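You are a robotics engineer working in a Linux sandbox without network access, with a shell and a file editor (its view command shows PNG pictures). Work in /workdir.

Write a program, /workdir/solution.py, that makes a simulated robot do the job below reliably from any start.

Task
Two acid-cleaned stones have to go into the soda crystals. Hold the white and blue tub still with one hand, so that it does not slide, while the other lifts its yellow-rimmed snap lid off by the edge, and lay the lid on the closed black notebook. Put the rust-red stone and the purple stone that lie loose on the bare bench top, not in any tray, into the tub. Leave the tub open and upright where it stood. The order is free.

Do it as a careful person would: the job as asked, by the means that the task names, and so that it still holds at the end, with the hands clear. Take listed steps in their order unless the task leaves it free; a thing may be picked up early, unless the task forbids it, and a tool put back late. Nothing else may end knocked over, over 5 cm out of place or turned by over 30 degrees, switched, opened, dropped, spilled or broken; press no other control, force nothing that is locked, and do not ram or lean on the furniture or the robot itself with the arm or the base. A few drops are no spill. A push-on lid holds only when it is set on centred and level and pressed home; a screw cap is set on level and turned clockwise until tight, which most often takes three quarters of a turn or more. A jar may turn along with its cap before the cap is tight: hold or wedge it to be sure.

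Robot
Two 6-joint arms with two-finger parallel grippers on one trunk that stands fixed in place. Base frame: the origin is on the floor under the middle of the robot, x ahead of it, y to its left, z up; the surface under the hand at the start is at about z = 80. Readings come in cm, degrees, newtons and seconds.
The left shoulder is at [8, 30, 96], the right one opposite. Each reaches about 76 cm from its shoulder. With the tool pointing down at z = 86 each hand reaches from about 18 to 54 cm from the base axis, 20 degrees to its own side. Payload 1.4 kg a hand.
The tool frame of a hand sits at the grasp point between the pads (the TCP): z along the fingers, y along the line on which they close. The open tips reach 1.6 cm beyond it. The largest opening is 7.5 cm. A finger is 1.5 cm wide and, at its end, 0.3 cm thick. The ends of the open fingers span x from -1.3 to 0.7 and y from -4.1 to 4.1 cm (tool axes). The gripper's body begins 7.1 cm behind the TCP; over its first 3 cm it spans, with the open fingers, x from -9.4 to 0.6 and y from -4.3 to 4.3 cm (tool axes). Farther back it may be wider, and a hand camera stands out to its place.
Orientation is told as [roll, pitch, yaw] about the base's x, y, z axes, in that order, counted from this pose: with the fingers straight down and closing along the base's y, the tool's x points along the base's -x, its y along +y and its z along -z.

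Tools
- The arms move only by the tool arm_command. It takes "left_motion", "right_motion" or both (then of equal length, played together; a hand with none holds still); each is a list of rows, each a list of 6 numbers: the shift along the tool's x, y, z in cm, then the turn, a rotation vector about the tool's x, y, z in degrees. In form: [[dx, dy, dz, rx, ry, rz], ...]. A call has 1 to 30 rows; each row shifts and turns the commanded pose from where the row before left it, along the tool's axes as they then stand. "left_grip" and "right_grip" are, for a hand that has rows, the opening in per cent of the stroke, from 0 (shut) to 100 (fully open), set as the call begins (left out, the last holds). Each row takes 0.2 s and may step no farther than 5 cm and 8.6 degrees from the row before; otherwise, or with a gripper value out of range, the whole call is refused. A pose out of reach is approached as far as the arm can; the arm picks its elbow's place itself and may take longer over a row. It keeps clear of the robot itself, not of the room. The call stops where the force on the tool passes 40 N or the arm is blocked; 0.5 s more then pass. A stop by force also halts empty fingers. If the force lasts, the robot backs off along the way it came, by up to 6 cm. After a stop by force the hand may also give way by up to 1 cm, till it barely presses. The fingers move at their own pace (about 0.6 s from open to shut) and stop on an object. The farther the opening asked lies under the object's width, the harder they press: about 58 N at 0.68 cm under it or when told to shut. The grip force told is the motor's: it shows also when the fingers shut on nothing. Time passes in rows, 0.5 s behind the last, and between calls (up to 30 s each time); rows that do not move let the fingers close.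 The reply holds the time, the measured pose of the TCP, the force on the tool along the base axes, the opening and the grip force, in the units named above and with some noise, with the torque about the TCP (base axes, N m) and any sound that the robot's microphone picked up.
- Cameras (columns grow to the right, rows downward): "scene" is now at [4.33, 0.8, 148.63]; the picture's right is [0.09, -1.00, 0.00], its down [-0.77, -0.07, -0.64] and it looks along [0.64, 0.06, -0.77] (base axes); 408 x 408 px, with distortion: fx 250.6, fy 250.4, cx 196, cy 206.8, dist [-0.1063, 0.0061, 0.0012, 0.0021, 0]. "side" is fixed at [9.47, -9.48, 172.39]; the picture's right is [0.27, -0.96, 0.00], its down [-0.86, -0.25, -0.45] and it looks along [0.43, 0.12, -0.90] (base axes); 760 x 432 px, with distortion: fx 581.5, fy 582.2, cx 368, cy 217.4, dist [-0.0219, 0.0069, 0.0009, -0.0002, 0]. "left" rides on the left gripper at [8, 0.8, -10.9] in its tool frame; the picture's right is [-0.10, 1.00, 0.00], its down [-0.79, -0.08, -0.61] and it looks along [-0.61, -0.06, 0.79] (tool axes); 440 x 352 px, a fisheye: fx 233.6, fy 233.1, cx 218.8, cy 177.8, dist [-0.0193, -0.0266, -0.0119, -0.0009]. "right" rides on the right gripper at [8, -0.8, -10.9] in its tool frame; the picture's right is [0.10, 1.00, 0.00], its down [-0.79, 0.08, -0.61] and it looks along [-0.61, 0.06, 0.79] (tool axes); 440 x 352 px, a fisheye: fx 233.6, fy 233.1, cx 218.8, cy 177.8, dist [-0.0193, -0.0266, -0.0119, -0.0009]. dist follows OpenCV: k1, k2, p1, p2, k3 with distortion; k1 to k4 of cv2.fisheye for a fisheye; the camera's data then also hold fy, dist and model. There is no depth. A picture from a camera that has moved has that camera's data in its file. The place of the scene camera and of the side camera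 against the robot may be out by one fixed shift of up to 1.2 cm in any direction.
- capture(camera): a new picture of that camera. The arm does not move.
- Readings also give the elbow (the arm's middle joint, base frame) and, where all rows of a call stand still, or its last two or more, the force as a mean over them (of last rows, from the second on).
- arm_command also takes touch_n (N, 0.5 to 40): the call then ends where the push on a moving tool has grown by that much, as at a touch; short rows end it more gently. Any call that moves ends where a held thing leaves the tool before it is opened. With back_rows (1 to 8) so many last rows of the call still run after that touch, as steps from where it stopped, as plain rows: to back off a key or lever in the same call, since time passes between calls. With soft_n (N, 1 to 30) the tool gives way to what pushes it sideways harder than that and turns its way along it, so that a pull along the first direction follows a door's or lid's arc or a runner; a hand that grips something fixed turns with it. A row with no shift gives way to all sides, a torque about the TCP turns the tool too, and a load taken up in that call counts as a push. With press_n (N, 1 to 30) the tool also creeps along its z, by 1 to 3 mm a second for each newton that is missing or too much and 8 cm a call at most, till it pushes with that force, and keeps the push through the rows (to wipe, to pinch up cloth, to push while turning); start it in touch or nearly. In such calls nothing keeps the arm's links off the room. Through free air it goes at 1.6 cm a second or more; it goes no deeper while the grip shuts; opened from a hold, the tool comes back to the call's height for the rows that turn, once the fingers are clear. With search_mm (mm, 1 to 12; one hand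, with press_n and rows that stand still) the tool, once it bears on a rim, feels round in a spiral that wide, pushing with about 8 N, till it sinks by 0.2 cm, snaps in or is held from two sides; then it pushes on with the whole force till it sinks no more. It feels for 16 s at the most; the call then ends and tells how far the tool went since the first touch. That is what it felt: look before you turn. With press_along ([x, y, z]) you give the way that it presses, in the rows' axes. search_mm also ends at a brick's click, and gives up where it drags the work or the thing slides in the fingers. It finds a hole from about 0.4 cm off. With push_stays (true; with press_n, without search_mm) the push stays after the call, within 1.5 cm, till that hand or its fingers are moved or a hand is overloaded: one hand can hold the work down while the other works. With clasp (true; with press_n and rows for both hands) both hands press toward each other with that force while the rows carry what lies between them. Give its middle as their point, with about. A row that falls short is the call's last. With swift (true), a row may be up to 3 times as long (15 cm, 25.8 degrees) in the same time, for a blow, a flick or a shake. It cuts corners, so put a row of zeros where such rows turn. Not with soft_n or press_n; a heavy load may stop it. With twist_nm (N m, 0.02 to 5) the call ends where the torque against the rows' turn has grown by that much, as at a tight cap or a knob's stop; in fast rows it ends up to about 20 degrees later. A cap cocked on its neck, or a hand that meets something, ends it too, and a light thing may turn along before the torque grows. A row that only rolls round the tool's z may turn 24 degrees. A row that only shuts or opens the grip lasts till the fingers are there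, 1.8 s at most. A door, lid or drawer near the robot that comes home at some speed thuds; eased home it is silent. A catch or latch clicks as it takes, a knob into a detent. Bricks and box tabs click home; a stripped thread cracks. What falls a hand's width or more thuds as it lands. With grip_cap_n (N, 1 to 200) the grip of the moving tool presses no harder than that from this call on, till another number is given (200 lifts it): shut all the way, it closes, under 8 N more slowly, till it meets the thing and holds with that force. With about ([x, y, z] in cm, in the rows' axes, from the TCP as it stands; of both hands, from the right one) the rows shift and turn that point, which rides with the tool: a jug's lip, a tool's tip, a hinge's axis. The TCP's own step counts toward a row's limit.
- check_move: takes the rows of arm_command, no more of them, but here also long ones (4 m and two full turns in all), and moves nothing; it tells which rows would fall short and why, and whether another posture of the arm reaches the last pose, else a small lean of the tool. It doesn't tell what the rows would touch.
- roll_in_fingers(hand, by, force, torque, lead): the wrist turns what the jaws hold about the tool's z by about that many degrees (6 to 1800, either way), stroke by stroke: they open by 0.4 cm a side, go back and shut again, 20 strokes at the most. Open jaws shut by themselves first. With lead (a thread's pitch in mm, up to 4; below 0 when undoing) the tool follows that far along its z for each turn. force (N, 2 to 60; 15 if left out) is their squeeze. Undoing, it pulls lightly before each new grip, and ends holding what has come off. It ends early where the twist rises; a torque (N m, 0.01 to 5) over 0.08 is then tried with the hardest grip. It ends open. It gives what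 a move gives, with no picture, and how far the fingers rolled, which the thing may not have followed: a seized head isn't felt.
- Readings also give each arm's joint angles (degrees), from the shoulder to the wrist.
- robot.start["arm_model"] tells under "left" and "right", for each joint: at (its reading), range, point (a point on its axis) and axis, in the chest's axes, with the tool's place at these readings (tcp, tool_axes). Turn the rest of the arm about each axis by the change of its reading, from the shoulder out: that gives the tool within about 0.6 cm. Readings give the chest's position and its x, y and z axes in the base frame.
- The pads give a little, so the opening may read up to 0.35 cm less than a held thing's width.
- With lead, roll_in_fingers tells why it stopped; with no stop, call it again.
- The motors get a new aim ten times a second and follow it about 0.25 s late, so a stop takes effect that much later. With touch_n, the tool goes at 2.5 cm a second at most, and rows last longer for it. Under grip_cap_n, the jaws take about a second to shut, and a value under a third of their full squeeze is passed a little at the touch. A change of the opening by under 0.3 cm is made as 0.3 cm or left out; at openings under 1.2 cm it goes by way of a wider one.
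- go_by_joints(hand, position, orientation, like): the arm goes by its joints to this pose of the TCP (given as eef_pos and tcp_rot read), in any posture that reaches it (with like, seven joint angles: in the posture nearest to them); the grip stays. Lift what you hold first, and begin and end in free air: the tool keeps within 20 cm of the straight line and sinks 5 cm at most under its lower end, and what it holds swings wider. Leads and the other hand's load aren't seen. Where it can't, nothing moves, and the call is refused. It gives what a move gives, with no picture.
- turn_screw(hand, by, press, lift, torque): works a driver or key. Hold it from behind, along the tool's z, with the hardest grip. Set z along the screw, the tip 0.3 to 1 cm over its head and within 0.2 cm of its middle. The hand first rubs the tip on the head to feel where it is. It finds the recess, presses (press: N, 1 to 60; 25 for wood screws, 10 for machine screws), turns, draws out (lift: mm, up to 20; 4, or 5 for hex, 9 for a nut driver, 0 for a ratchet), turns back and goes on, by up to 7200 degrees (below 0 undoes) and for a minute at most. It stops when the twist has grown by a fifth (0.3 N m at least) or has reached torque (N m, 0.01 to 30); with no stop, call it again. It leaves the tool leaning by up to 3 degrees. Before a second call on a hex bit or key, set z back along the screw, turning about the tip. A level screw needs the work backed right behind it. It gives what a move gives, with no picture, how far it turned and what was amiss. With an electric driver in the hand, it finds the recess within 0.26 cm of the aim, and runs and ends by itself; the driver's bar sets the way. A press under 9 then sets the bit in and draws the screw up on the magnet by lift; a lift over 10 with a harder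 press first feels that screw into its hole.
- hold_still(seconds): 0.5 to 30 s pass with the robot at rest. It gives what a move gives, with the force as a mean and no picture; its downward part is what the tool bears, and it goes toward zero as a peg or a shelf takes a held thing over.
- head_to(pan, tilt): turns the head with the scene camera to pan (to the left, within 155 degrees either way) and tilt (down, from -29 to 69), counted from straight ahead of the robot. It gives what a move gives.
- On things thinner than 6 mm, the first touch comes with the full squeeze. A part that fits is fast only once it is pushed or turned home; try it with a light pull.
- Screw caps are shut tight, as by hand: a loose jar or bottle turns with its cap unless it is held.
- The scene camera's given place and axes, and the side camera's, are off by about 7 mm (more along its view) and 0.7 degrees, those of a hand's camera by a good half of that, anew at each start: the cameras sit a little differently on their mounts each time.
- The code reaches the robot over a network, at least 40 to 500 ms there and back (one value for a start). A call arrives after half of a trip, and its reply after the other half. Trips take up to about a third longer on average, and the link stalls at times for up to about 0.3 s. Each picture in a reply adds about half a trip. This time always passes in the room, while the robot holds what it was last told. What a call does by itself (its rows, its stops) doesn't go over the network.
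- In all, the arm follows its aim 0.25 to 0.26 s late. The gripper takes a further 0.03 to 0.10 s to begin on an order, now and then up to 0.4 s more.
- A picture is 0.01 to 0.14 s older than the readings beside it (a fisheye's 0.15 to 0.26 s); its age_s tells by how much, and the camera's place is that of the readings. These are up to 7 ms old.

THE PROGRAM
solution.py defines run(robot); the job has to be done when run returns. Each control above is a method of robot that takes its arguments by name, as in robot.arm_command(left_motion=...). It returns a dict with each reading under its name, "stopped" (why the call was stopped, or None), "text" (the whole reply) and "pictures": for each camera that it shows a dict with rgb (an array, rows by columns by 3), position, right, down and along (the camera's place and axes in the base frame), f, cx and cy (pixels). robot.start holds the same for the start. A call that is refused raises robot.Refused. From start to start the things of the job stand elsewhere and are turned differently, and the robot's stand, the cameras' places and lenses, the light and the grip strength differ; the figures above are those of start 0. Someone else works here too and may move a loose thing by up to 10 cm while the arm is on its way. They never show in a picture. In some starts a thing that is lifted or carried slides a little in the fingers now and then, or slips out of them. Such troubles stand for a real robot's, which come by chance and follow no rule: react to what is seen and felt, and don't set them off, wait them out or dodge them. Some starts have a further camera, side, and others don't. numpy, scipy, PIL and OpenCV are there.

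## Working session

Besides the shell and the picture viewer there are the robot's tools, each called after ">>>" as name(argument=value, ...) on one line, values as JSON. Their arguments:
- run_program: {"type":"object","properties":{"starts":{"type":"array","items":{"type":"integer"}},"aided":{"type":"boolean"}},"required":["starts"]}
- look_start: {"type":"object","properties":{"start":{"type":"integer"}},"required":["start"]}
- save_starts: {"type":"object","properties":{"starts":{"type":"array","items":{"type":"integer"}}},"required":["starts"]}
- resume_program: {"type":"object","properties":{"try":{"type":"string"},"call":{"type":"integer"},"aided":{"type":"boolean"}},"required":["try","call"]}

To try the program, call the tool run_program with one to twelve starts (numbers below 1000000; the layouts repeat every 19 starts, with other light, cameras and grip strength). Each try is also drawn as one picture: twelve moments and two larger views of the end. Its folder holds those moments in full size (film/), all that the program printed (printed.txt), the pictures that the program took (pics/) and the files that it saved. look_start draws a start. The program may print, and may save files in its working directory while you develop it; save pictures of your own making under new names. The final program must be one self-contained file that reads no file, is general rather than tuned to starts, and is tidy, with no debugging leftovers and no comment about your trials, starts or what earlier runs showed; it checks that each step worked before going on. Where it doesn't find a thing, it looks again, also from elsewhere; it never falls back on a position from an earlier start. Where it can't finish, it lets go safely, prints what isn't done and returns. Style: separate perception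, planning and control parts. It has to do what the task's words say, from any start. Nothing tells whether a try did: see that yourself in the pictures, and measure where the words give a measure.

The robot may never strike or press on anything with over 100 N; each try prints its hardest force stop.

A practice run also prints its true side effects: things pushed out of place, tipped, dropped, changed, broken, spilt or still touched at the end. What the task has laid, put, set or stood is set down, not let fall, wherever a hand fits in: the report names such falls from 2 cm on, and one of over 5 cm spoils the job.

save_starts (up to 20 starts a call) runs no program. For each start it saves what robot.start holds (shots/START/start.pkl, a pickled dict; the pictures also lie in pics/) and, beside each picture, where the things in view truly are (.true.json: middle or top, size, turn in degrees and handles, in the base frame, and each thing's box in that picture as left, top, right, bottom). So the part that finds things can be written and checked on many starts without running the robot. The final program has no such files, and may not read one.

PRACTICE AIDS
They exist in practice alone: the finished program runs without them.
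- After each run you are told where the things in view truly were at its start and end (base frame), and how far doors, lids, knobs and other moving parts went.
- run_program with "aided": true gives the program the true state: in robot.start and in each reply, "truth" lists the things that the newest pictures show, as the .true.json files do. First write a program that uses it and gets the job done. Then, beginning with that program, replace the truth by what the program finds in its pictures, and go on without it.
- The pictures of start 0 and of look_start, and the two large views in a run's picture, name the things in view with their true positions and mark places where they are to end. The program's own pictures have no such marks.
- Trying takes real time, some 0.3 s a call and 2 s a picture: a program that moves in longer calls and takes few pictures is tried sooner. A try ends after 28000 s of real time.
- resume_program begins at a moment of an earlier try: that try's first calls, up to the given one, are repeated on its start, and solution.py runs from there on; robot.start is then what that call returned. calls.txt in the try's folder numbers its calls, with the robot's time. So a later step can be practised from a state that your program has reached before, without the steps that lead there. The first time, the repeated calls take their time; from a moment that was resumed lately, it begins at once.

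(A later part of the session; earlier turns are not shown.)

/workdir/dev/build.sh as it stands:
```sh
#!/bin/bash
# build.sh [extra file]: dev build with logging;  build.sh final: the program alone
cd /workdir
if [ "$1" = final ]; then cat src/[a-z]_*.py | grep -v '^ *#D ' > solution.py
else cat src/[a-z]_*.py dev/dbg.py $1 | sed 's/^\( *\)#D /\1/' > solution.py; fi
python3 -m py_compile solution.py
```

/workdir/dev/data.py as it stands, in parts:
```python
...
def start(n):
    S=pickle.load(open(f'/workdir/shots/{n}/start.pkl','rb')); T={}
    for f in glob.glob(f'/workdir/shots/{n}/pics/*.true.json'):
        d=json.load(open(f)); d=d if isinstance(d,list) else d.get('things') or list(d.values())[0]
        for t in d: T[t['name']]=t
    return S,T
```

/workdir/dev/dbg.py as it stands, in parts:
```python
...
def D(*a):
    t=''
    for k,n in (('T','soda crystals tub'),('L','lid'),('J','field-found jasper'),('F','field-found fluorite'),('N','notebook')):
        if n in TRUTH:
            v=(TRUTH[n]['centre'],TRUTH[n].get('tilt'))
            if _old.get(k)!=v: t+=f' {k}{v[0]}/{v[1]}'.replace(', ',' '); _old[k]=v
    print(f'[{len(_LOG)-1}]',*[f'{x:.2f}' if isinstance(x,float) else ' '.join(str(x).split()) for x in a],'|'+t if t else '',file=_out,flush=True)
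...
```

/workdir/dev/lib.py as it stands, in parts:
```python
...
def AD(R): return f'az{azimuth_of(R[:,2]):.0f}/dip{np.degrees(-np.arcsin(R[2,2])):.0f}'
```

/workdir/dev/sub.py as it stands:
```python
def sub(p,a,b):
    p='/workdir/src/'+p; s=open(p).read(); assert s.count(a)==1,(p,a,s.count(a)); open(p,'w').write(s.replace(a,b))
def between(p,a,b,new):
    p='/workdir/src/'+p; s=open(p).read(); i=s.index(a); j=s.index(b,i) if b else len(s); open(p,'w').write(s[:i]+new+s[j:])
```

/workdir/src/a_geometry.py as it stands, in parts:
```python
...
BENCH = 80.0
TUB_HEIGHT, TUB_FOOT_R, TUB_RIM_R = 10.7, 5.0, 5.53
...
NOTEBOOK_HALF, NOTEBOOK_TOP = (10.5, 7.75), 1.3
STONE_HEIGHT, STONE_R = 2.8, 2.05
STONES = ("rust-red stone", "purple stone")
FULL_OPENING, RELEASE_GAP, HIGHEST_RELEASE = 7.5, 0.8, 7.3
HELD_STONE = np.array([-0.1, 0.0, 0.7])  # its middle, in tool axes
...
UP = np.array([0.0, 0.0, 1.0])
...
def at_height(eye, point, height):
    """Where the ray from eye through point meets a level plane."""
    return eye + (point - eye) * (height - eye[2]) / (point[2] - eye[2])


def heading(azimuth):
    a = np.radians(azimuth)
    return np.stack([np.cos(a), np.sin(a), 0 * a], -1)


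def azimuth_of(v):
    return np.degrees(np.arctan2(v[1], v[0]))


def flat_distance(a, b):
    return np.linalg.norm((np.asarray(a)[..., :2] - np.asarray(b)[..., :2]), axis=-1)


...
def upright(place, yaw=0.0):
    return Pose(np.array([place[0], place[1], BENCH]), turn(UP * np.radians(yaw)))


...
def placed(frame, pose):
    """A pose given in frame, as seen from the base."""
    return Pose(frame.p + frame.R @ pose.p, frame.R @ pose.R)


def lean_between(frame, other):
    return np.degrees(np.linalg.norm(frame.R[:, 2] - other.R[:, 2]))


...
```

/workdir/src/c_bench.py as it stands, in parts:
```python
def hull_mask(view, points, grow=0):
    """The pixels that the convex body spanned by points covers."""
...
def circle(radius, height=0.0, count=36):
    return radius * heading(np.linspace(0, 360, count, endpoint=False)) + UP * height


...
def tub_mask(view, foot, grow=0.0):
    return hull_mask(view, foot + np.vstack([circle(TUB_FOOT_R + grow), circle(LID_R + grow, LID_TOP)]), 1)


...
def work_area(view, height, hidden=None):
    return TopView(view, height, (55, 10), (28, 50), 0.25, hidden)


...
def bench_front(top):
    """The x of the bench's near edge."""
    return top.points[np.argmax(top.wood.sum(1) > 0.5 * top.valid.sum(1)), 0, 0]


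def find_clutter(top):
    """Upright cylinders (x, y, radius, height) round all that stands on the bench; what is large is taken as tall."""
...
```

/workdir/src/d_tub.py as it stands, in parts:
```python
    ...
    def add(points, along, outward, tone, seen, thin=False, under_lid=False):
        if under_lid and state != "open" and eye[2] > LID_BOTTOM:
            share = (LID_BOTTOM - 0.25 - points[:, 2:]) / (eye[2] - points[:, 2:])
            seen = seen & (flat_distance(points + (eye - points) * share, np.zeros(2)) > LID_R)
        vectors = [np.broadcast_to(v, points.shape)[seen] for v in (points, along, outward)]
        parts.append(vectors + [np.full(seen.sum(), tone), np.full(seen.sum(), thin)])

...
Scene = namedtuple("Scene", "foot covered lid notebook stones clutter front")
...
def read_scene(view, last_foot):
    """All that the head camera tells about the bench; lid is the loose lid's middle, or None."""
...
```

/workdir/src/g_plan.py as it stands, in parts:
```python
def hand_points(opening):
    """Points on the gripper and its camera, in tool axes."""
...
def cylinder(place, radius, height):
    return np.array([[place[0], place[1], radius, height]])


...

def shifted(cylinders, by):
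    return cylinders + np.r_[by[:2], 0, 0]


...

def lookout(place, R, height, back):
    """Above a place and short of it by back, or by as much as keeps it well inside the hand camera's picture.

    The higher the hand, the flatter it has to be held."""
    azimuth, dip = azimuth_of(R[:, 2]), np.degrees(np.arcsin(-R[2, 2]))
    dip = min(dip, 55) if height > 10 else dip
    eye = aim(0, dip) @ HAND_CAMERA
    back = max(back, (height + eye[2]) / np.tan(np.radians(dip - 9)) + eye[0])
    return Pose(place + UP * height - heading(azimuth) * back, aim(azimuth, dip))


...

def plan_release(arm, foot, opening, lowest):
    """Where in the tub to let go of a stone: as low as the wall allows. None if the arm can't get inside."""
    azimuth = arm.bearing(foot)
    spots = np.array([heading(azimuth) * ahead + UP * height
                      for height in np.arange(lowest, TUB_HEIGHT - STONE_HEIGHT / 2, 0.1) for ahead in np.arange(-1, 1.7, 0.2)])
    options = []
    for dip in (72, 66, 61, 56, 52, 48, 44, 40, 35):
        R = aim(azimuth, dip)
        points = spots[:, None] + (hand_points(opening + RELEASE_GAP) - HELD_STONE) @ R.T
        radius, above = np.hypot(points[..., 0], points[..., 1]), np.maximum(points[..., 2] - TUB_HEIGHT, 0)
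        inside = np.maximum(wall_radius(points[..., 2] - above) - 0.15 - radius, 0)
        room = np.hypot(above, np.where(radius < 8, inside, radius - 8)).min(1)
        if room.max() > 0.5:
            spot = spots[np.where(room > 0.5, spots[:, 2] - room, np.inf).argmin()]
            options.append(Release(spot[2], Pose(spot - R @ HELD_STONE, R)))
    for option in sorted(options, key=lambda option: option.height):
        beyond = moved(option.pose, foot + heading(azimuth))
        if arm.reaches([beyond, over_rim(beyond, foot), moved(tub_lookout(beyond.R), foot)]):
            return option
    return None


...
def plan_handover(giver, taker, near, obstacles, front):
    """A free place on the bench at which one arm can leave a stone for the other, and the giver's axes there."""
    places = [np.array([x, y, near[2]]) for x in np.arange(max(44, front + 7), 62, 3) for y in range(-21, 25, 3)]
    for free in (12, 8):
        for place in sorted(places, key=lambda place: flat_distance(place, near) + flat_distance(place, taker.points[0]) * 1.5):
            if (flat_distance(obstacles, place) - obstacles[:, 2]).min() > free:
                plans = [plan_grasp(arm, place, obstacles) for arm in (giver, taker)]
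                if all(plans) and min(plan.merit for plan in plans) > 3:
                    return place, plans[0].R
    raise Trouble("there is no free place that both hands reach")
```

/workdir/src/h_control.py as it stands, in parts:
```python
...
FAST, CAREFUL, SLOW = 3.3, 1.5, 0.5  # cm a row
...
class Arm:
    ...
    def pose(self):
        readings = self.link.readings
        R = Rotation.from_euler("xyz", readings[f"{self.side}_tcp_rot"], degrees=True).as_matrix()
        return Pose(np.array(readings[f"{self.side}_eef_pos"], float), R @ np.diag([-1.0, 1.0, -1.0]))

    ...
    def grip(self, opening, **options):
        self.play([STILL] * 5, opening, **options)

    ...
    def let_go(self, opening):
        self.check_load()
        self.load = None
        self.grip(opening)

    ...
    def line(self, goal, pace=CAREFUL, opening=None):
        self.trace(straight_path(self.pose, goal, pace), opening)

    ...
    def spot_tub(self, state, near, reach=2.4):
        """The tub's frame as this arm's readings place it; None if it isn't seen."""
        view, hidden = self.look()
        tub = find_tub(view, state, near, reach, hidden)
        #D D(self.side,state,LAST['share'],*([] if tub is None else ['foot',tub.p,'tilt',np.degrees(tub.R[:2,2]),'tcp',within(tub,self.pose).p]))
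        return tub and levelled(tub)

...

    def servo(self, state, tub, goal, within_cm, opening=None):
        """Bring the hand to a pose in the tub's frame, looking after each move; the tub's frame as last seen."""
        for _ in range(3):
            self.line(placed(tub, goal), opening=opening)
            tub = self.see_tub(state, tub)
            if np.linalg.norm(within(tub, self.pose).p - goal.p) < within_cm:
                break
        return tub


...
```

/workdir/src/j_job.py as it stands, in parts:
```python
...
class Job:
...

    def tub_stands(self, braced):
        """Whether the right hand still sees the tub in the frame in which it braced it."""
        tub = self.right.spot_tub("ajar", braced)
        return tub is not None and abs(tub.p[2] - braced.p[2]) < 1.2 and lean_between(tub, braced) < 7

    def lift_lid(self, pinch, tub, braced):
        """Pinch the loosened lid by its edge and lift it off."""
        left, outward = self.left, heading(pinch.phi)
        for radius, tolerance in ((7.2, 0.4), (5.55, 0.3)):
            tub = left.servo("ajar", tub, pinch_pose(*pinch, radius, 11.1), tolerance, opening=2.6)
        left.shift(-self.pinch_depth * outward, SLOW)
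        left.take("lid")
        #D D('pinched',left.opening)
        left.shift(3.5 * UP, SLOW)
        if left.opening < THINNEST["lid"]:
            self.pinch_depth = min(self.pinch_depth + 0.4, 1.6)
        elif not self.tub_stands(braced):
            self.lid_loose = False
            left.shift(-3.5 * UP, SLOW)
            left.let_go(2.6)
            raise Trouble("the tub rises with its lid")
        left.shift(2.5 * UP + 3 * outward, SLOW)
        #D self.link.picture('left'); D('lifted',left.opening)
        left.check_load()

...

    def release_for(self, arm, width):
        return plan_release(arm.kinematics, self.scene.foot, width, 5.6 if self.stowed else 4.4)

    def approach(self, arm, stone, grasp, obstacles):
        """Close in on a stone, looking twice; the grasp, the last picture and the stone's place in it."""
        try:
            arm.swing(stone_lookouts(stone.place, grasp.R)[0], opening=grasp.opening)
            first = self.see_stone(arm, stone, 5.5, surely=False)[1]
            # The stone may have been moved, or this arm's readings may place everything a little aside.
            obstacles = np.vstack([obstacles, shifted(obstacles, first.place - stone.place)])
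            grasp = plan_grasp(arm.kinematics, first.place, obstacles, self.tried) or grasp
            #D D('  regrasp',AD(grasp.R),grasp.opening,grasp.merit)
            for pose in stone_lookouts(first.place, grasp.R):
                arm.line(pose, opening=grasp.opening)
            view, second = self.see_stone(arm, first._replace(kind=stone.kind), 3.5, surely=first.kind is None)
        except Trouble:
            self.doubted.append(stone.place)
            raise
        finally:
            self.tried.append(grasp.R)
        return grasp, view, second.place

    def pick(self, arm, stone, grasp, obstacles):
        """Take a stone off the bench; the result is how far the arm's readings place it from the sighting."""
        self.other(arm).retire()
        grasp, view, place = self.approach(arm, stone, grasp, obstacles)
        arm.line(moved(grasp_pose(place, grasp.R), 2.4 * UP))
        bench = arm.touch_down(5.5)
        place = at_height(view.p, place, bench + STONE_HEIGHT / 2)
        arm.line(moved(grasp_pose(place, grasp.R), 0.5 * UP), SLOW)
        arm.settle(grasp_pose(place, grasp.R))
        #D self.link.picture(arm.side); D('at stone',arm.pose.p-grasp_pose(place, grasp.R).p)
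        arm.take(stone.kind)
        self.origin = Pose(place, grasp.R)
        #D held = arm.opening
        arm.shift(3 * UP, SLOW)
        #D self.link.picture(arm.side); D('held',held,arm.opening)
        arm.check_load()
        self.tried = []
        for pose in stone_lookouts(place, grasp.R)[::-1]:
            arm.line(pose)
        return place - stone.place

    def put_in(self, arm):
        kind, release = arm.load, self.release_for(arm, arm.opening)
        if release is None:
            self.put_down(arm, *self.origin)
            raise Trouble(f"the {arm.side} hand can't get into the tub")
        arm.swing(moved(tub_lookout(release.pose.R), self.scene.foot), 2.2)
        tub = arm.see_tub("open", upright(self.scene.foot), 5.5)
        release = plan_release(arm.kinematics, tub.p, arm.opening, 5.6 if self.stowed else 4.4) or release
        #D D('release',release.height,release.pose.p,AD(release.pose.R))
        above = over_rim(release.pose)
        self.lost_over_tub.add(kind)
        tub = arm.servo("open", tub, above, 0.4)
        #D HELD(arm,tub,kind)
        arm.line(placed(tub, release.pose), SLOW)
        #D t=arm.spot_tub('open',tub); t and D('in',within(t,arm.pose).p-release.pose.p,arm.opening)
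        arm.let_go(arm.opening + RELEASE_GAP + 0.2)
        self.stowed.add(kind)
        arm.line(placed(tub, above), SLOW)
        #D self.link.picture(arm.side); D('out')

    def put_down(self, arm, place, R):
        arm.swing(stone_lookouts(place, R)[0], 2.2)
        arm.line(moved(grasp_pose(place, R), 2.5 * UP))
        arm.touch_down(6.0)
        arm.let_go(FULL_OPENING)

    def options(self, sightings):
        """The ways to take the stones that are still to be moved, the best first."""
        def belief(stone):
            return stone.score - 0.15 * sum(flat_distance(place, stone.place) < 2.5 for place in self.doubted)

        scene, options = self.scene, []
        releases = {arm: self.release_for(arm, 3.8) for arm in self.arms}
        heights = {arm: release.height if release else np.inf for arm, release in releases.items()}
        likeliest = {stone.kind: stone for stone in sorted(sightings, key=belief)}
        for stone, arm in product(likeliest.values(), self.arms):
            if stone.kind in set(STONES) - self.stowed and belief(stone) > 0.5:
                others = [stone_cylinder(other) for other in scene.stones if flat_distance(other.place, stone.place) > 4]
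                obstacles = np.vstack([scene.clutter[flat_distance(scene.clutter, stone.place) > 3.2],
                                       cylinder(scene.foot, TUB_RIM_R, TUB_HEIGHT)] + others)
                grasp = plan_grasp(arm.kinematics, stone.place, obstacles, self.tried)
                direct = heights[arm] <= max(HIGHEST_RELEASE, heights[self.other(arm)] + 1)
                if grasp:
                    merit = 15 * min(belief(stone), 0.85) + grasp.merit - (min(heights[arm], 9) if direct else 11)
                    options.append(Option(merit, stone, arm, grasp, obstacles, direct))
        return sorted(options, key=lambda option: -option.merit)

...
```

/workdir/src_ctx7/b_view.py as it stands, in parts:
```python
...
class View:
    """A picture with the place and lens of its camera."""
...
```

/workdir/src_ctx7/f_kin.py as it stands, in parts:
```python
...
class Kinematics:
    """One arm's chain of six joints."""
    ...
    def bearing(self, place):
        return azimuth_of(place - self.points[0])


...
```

```bash
cd /workdir && python3 - <<'E'
exec(open('/workdir/dev/sub.py').read())
sub('a_geometry.py','7.5, 0.8, 7.3','7.5, 1.0, 7.9')
sub('g_plan.py','''def plan_release(arm, foot, opening, lowest):
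    """Where in the tub to let go of a stone: as low as the wall allows. None if the arm can't get inside."""''','''def plan_release(arm, foot, width):
    """Where in the tub to let go of a stone: as low as the wall allows. None if the arm can't get inside."""''')
sub('g_plan.py','''    azimuth = arm.bearing(foot)
    spots = np.array([heading(azimuth) * ahead + UP * height
                      for height in np.arange(lowest, TUB_HEIGHT - STONE_HEIGHT / 2, 0.1) for ahead in np.arange(-1, 1.7, 0.2)])
''','''    azimuth, sway = arm.bearing(foot), 0.4
    spots = np.array([heading(azimuth) * ahead + UP * height
                      for height in np.arange(5.6, TUB_HEIGHT - 1.0, 0.1) for ahead in np.arange(-1, 1.7, 0.2)])
''')
sub('g_plan.py','hand_points(opening + RELEASE_GAP)','hand_points(width + RELEASE_GAP + 2 * sway)')
between('j_job.py','    def release_for(','    def approach','')
sub('j_job.py','self.release_for(arm, arm.opening)','plan_release(arm.kinematics, self.scene.foot, arm.opening)')
sub('j_job.py','self.release_for(arm, 3.8)','plan_release(arm.kinematics, scene.foot, 3.8)')
sub('j_job.py','arm.opening, 5.6 if self.stowed else 4.4) or release','arm.opening) or release')
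between('j_job.py','        arm.let_go(arm.opening + RELEASE_GAP','    def put_down','''        width = arm.opening
        arm.let_go(width + RELEASE_GAP)
        self.stowed.add(kind)
        #D D('opened',arm.opening-width)
        arm.grip(width + 0.3)  # spread fingers can wedge in the rim and take the tub along
        arm.line(placed(tub, above), SLOW)
        if not arm.sees_standing("open", tub):
            #D D('TUB CAME ALONG')
            arm.line(placed(tub, release.pose), SLOW)
            arm.grip(width - 0.7)
            arm.line(placed(tub, above), SLOW)
        #D D('out')

''')
between('j_job.py','    def tub_stands(','    def lift_lid','')
sub('j_job.py','elif not self.tub_stands(braced):','elif not self.right.sees_standing("ajar", braced):')
sub('h_control.py','    def servo(','''    def sees_standing(self, state, tub):
        """Whether the tub still stands as this hand saw it before."""
        now = self.spot_tub(state, tub)
        return now is not None and abs(now.p[2] - tub.p[2]) < 1.2 and lean_between(now, tub) < 7

    def servo(''')
sub('j_job.py','''        place = at_height(view.p, place, bench + STONE_HEIGHT / 2)
''','''        place = place_after_touch(view.p, place, bench)
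''')
sub('g_plan.py','def lookout(place, R, height, back):','''def place_after_touch(eye, stone, bench):
    """Where a stone that was seen from eye lies, now that the fingers have met the bench at this height.

    Fingers that meet it late are tipped up, and then the camera has placed the stone short."""
    place = at_height(eye, stone, bench + STONE_HEIGHT / 2)
    return place + 0.9 * np.clip(BENCH + 0.2 - bench, -0.5, 1.2) * heading(azimuth_of(place - eye))


def lookout(place, R, height, back):''')
sub('g_plan.py','def shifted(','''def notebook_cylinders(notebook):
    """The notebook with the lid on it."""
    grid = product(*(np.linspace(1.5 - half, half - 1.5, 8) for half in NOTEBOOK_HALF), [0])
    return np.vstack([cylinder(notebook.p + notebook.R @ point, 2.0, NOTEBOOK_TOP + 1) for point in grid])


def shifted(''')
sub('j_job.py','''                obstacles = np.vstack([scene.clutter[flat_distance(scene.clutter, stone.place) > 3.2],
                                       cylinder(scene.foot, TUB_RIM_R, TUB_HEIGHT)] + others)''','''                clutter = np.vstack([scene.clutter, notebook_cylinders(scene.notebook)])
                obstacles = np.vstack([clutter[flat_distance(clutter, stone.place) > 3.2],
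                                       cylinder(scene.foot, TUB_RIM_R, TUB_HEIGHT)] + others)''')
E
sed -i 's/^                                       cylinder(scene.foot/                                       cylinder(scene.foot/' src/j_job.py
cat > dev/t48.py <<'E'
# release heights and handover places per layout
exec(open('/workdir/dev/lib.py').read())
for n in range(19):
    S,T=start(n); foot=np.r_[T['soda crystals tub']['centre'][:2],80]; sc=read_scene(View(S['pictures']['scene']),None)
    K={s:Kinematics(S['arm_model'][s],np.array(S['chest position'])) for s in ('left','right')}
    R={s:plan_release(K[s],foot,3.8) for s in K}; H={s:r.height if r else np.inf for s,r in R.items()}
    out=[f"{s[0]} {H[s]:.1f}"+(f" dip{AD(R[s].pose.R).split('dip')[1]}" if R[s] else '') for s in K]
    w=plan_release(K['left'],foot,4.7); out.append(f'wide {w.height:.1f}' if w else 'wide NONE')
    obs=np.vstack([sc.clutter,notebook_cylinders(sc.notebook),cylinder(foot,TUB_RIM_R,TUB_HEIGHT)])
    for g,t in (('right','left'),('left','right')):
        if H[g]>max(HIGHEST_RELEASE,H[t]+1):
            p=np.array(T['field-found fluorite']['centre'])
            try: pl,Rr=plan_handover(K[g],K[t],p,obs[flat_distance(obs,p)>3.2],sc.front); out.append(f'{g} hands over at {pl[:2]} {AD(Rr)}')
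            except Trouble as e: out.append('NO HANDOVER')
    print(n,foot[:2],'front %.1f'%sc.front,*out)
E
python3 dev/t48.py
```

```text
0 [44.2 16.5] front 30.2 l 6.6 dip72 r 8.1 dip48 wide 7.3 right hands over at [44. -3.] az35/dip68
1 [63.1 11.7] front 39.5 l 8.1 dip48 r inf wide 8.5 right hands over at [46.5  6. ] az42/dip68
2 [42.9 -0.4] front 27.0 l 6.6 dip72 r 6.6 dip72 wide 7.3
3 [43.7 14.2] front 33.5 l 6.6 dip72 r 7.7 dip52 wide 7.3
4 [53.  16.8] front 30.8 l 6.6 dip72 r 9.2 dip35 wide 7.3 right hands over at [44.  0.] az38/dip68
5 [50.1 11.1] front 35.5 l 6.6 dip72 r 8.1 dip48 wide 7.3 right hands over at [44. -6.] az32/dip68
6 [64.  15.7] front 39.2 l 8.1 dip48 r inf wide 8.5 right hands over at [46.25  9.  ] az44/dip60
7 [39.9  8.7] front 29.8 l 6.6 dip72 r 6.8 dip66 wide 7.3
8 [49.1  3.1] front 34.2 l 6.8 dip66 r 6.8 dip61 wide 7.5Traceback (most recent call last):
  File "/workdir/dev/t48.py", line 4, in <module>
    S,T=start(n); foot=np.r_[T['soda crystals tub']['centre'][:2],80]; sc=read_scene(View(S['pictures']['scene']),None)
                                                                          ~~~~~~~~~~^^^^^^^^^^^^^^^^^^^^^^^^^^^^^^^^^^^
  File "/workdir/src/d_tub.py", line 186, in read_scene
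    raise Trouble("the notebook isn't seen")
Trouble: the notebook isn't seen
```

```bash
cd /workdir && sed -i 's/7.5, 1.0, 7.9/7.5, 1.0, 8.2/' src/a_geometry.py && sed -i 's/front + 7/front + 8/' src/g_plan.py && python3 - <<'E'
s=open('/workdir/dev/t48.py').read()
s=s.replace("sc=read_scene(View(S['pictures']['scene']),None)","v=View(S['pictures']['scene']); top=work_area(v,81.4,tub_mask(v,foot)|hull_mask(v,np.array(T['notebook']['centre'])+circle(14))); sc=Scene(foot,0,0,upright(np.array(T['notebook']['centre']),0),[],find_clutter(top),bench_front(top)); sc=sc._replace(clutter=sc.clutter[abs(sc.clutter[:,1])<18])")
open('/workdir/dev/t48.py','w').write(s)
E
python3 dev/t48.py
```

```text
0 [44.2 16.5] front 30.2 l 6.6 dip72 r 8.1 dip48 wide 7.3
1 [63.1 11.7] front 39.2 l 8.1 dip48 r inf wide 8.5 right hands over at [47.25  3.  ] az39/dip68
2 [42.9 -0.4] front 27.0 l 6.6 dip72 r 6.6 dip72 wide 7.3
3 [43.7 14.2] front 33.5 l 6.6 dip72 r 7.7 dip52 wide 7.3
4 [53.  16.8] front 30.5 l 6.6 dip72 r 9.2 dip35 wide 7.3 right hands over at [44.  0.] az38/dip68
5 [50.1 11.1] front 35.5 l 6.6 dip72 r 8.1 dip48 wide 7.3
6 [64.  15.7] front 39.2 l 8.1 dip48 r inf wide 8.5 right hands over at [47.25  9.  ] az43/dip60
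7 [39.9  8.7] front 29.8 l 6.6 dip72 r 6.8 dip66 wide 7.3
8 [49.1  3.1] front 34.2 l 6.8 dip66 r 6.8 dip61 wide 7.5
9 [45.1 21.9] front 34.5 l 6.6 dip72 r 9.2 dip35 wide 7.3 right hands over at [44.  3.] az41/dip68
10 [50.5 13. ] front 34.5 l 6.6 dip72 r 8.4 dip44 wide 7.3 right hands over at [44. -6.] az32/dip68
11 [43.7 12.3] front 34.8 l 6.6 dip72 r 7.3 dip56 wide 7.3
12 [44.1 16.7] front 28.2 l 6.6 dip72 r 8.1 dip48 wide 7.3
13 [46.9 -0.1] front 33.2 l 6.6 dip72 r 6.6 dip72 wide 7.3
14 [43.  12.3] front 32.0 l 6.6 dip72 r 7.3 dip56 wide 7.3
15 [55.7  6.6] front 34.2 l 6.8 dip61 r 8.4 dip44 wide 7.8 right hands over at [44. -9.] az29/dip68
16 [43.9  0.2] front 28.0 l 6.6 dip72 r 6.6 dip72 wide 7.3
17 [42.3 13. ] front 27.0 l 6.6 dip72 r 7.3 dip56 wide 7.3
18 [56.3 14.1] front 27.0 l 6.8 dip66 r inf wide 7.5 right hands over at [44.  0.] az38/dip68
```

```bash
cd /workdir && dev/build.sh && cp -r src src_ctx8 && cat > dev/sum.sh <<'E'
#!/bin/bash
# sum.sh run : troubles and notable events per start
for d in /workdir/runs/$1_start*; do s=${d##*start}; echo -n "$s(L$((s%19))): pries $(grep -c '\] pried' $d/dbg.txt)/$(grep -c '\] force' $d/dbg.txt) picks $(grep -c '\] pick ' $d/dbg.txt) opened $(grep '\] opened' $d/dbg.txt | awk '{printf "%s ",$3}')"; grep -E "TROUBLE|STOP|CAME|SAGS|heard" $d/dbg.txt | grep -v pried | sed -E 's/\|.*//; s/TROUBLE the/!!/; s/ +/ /g' | cut -c1-80 | uniq | head -${N:-6} | tr '\n' ';'; echo; done
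E
chmod +x dev/sum.sh
```

```text
(no output)
```

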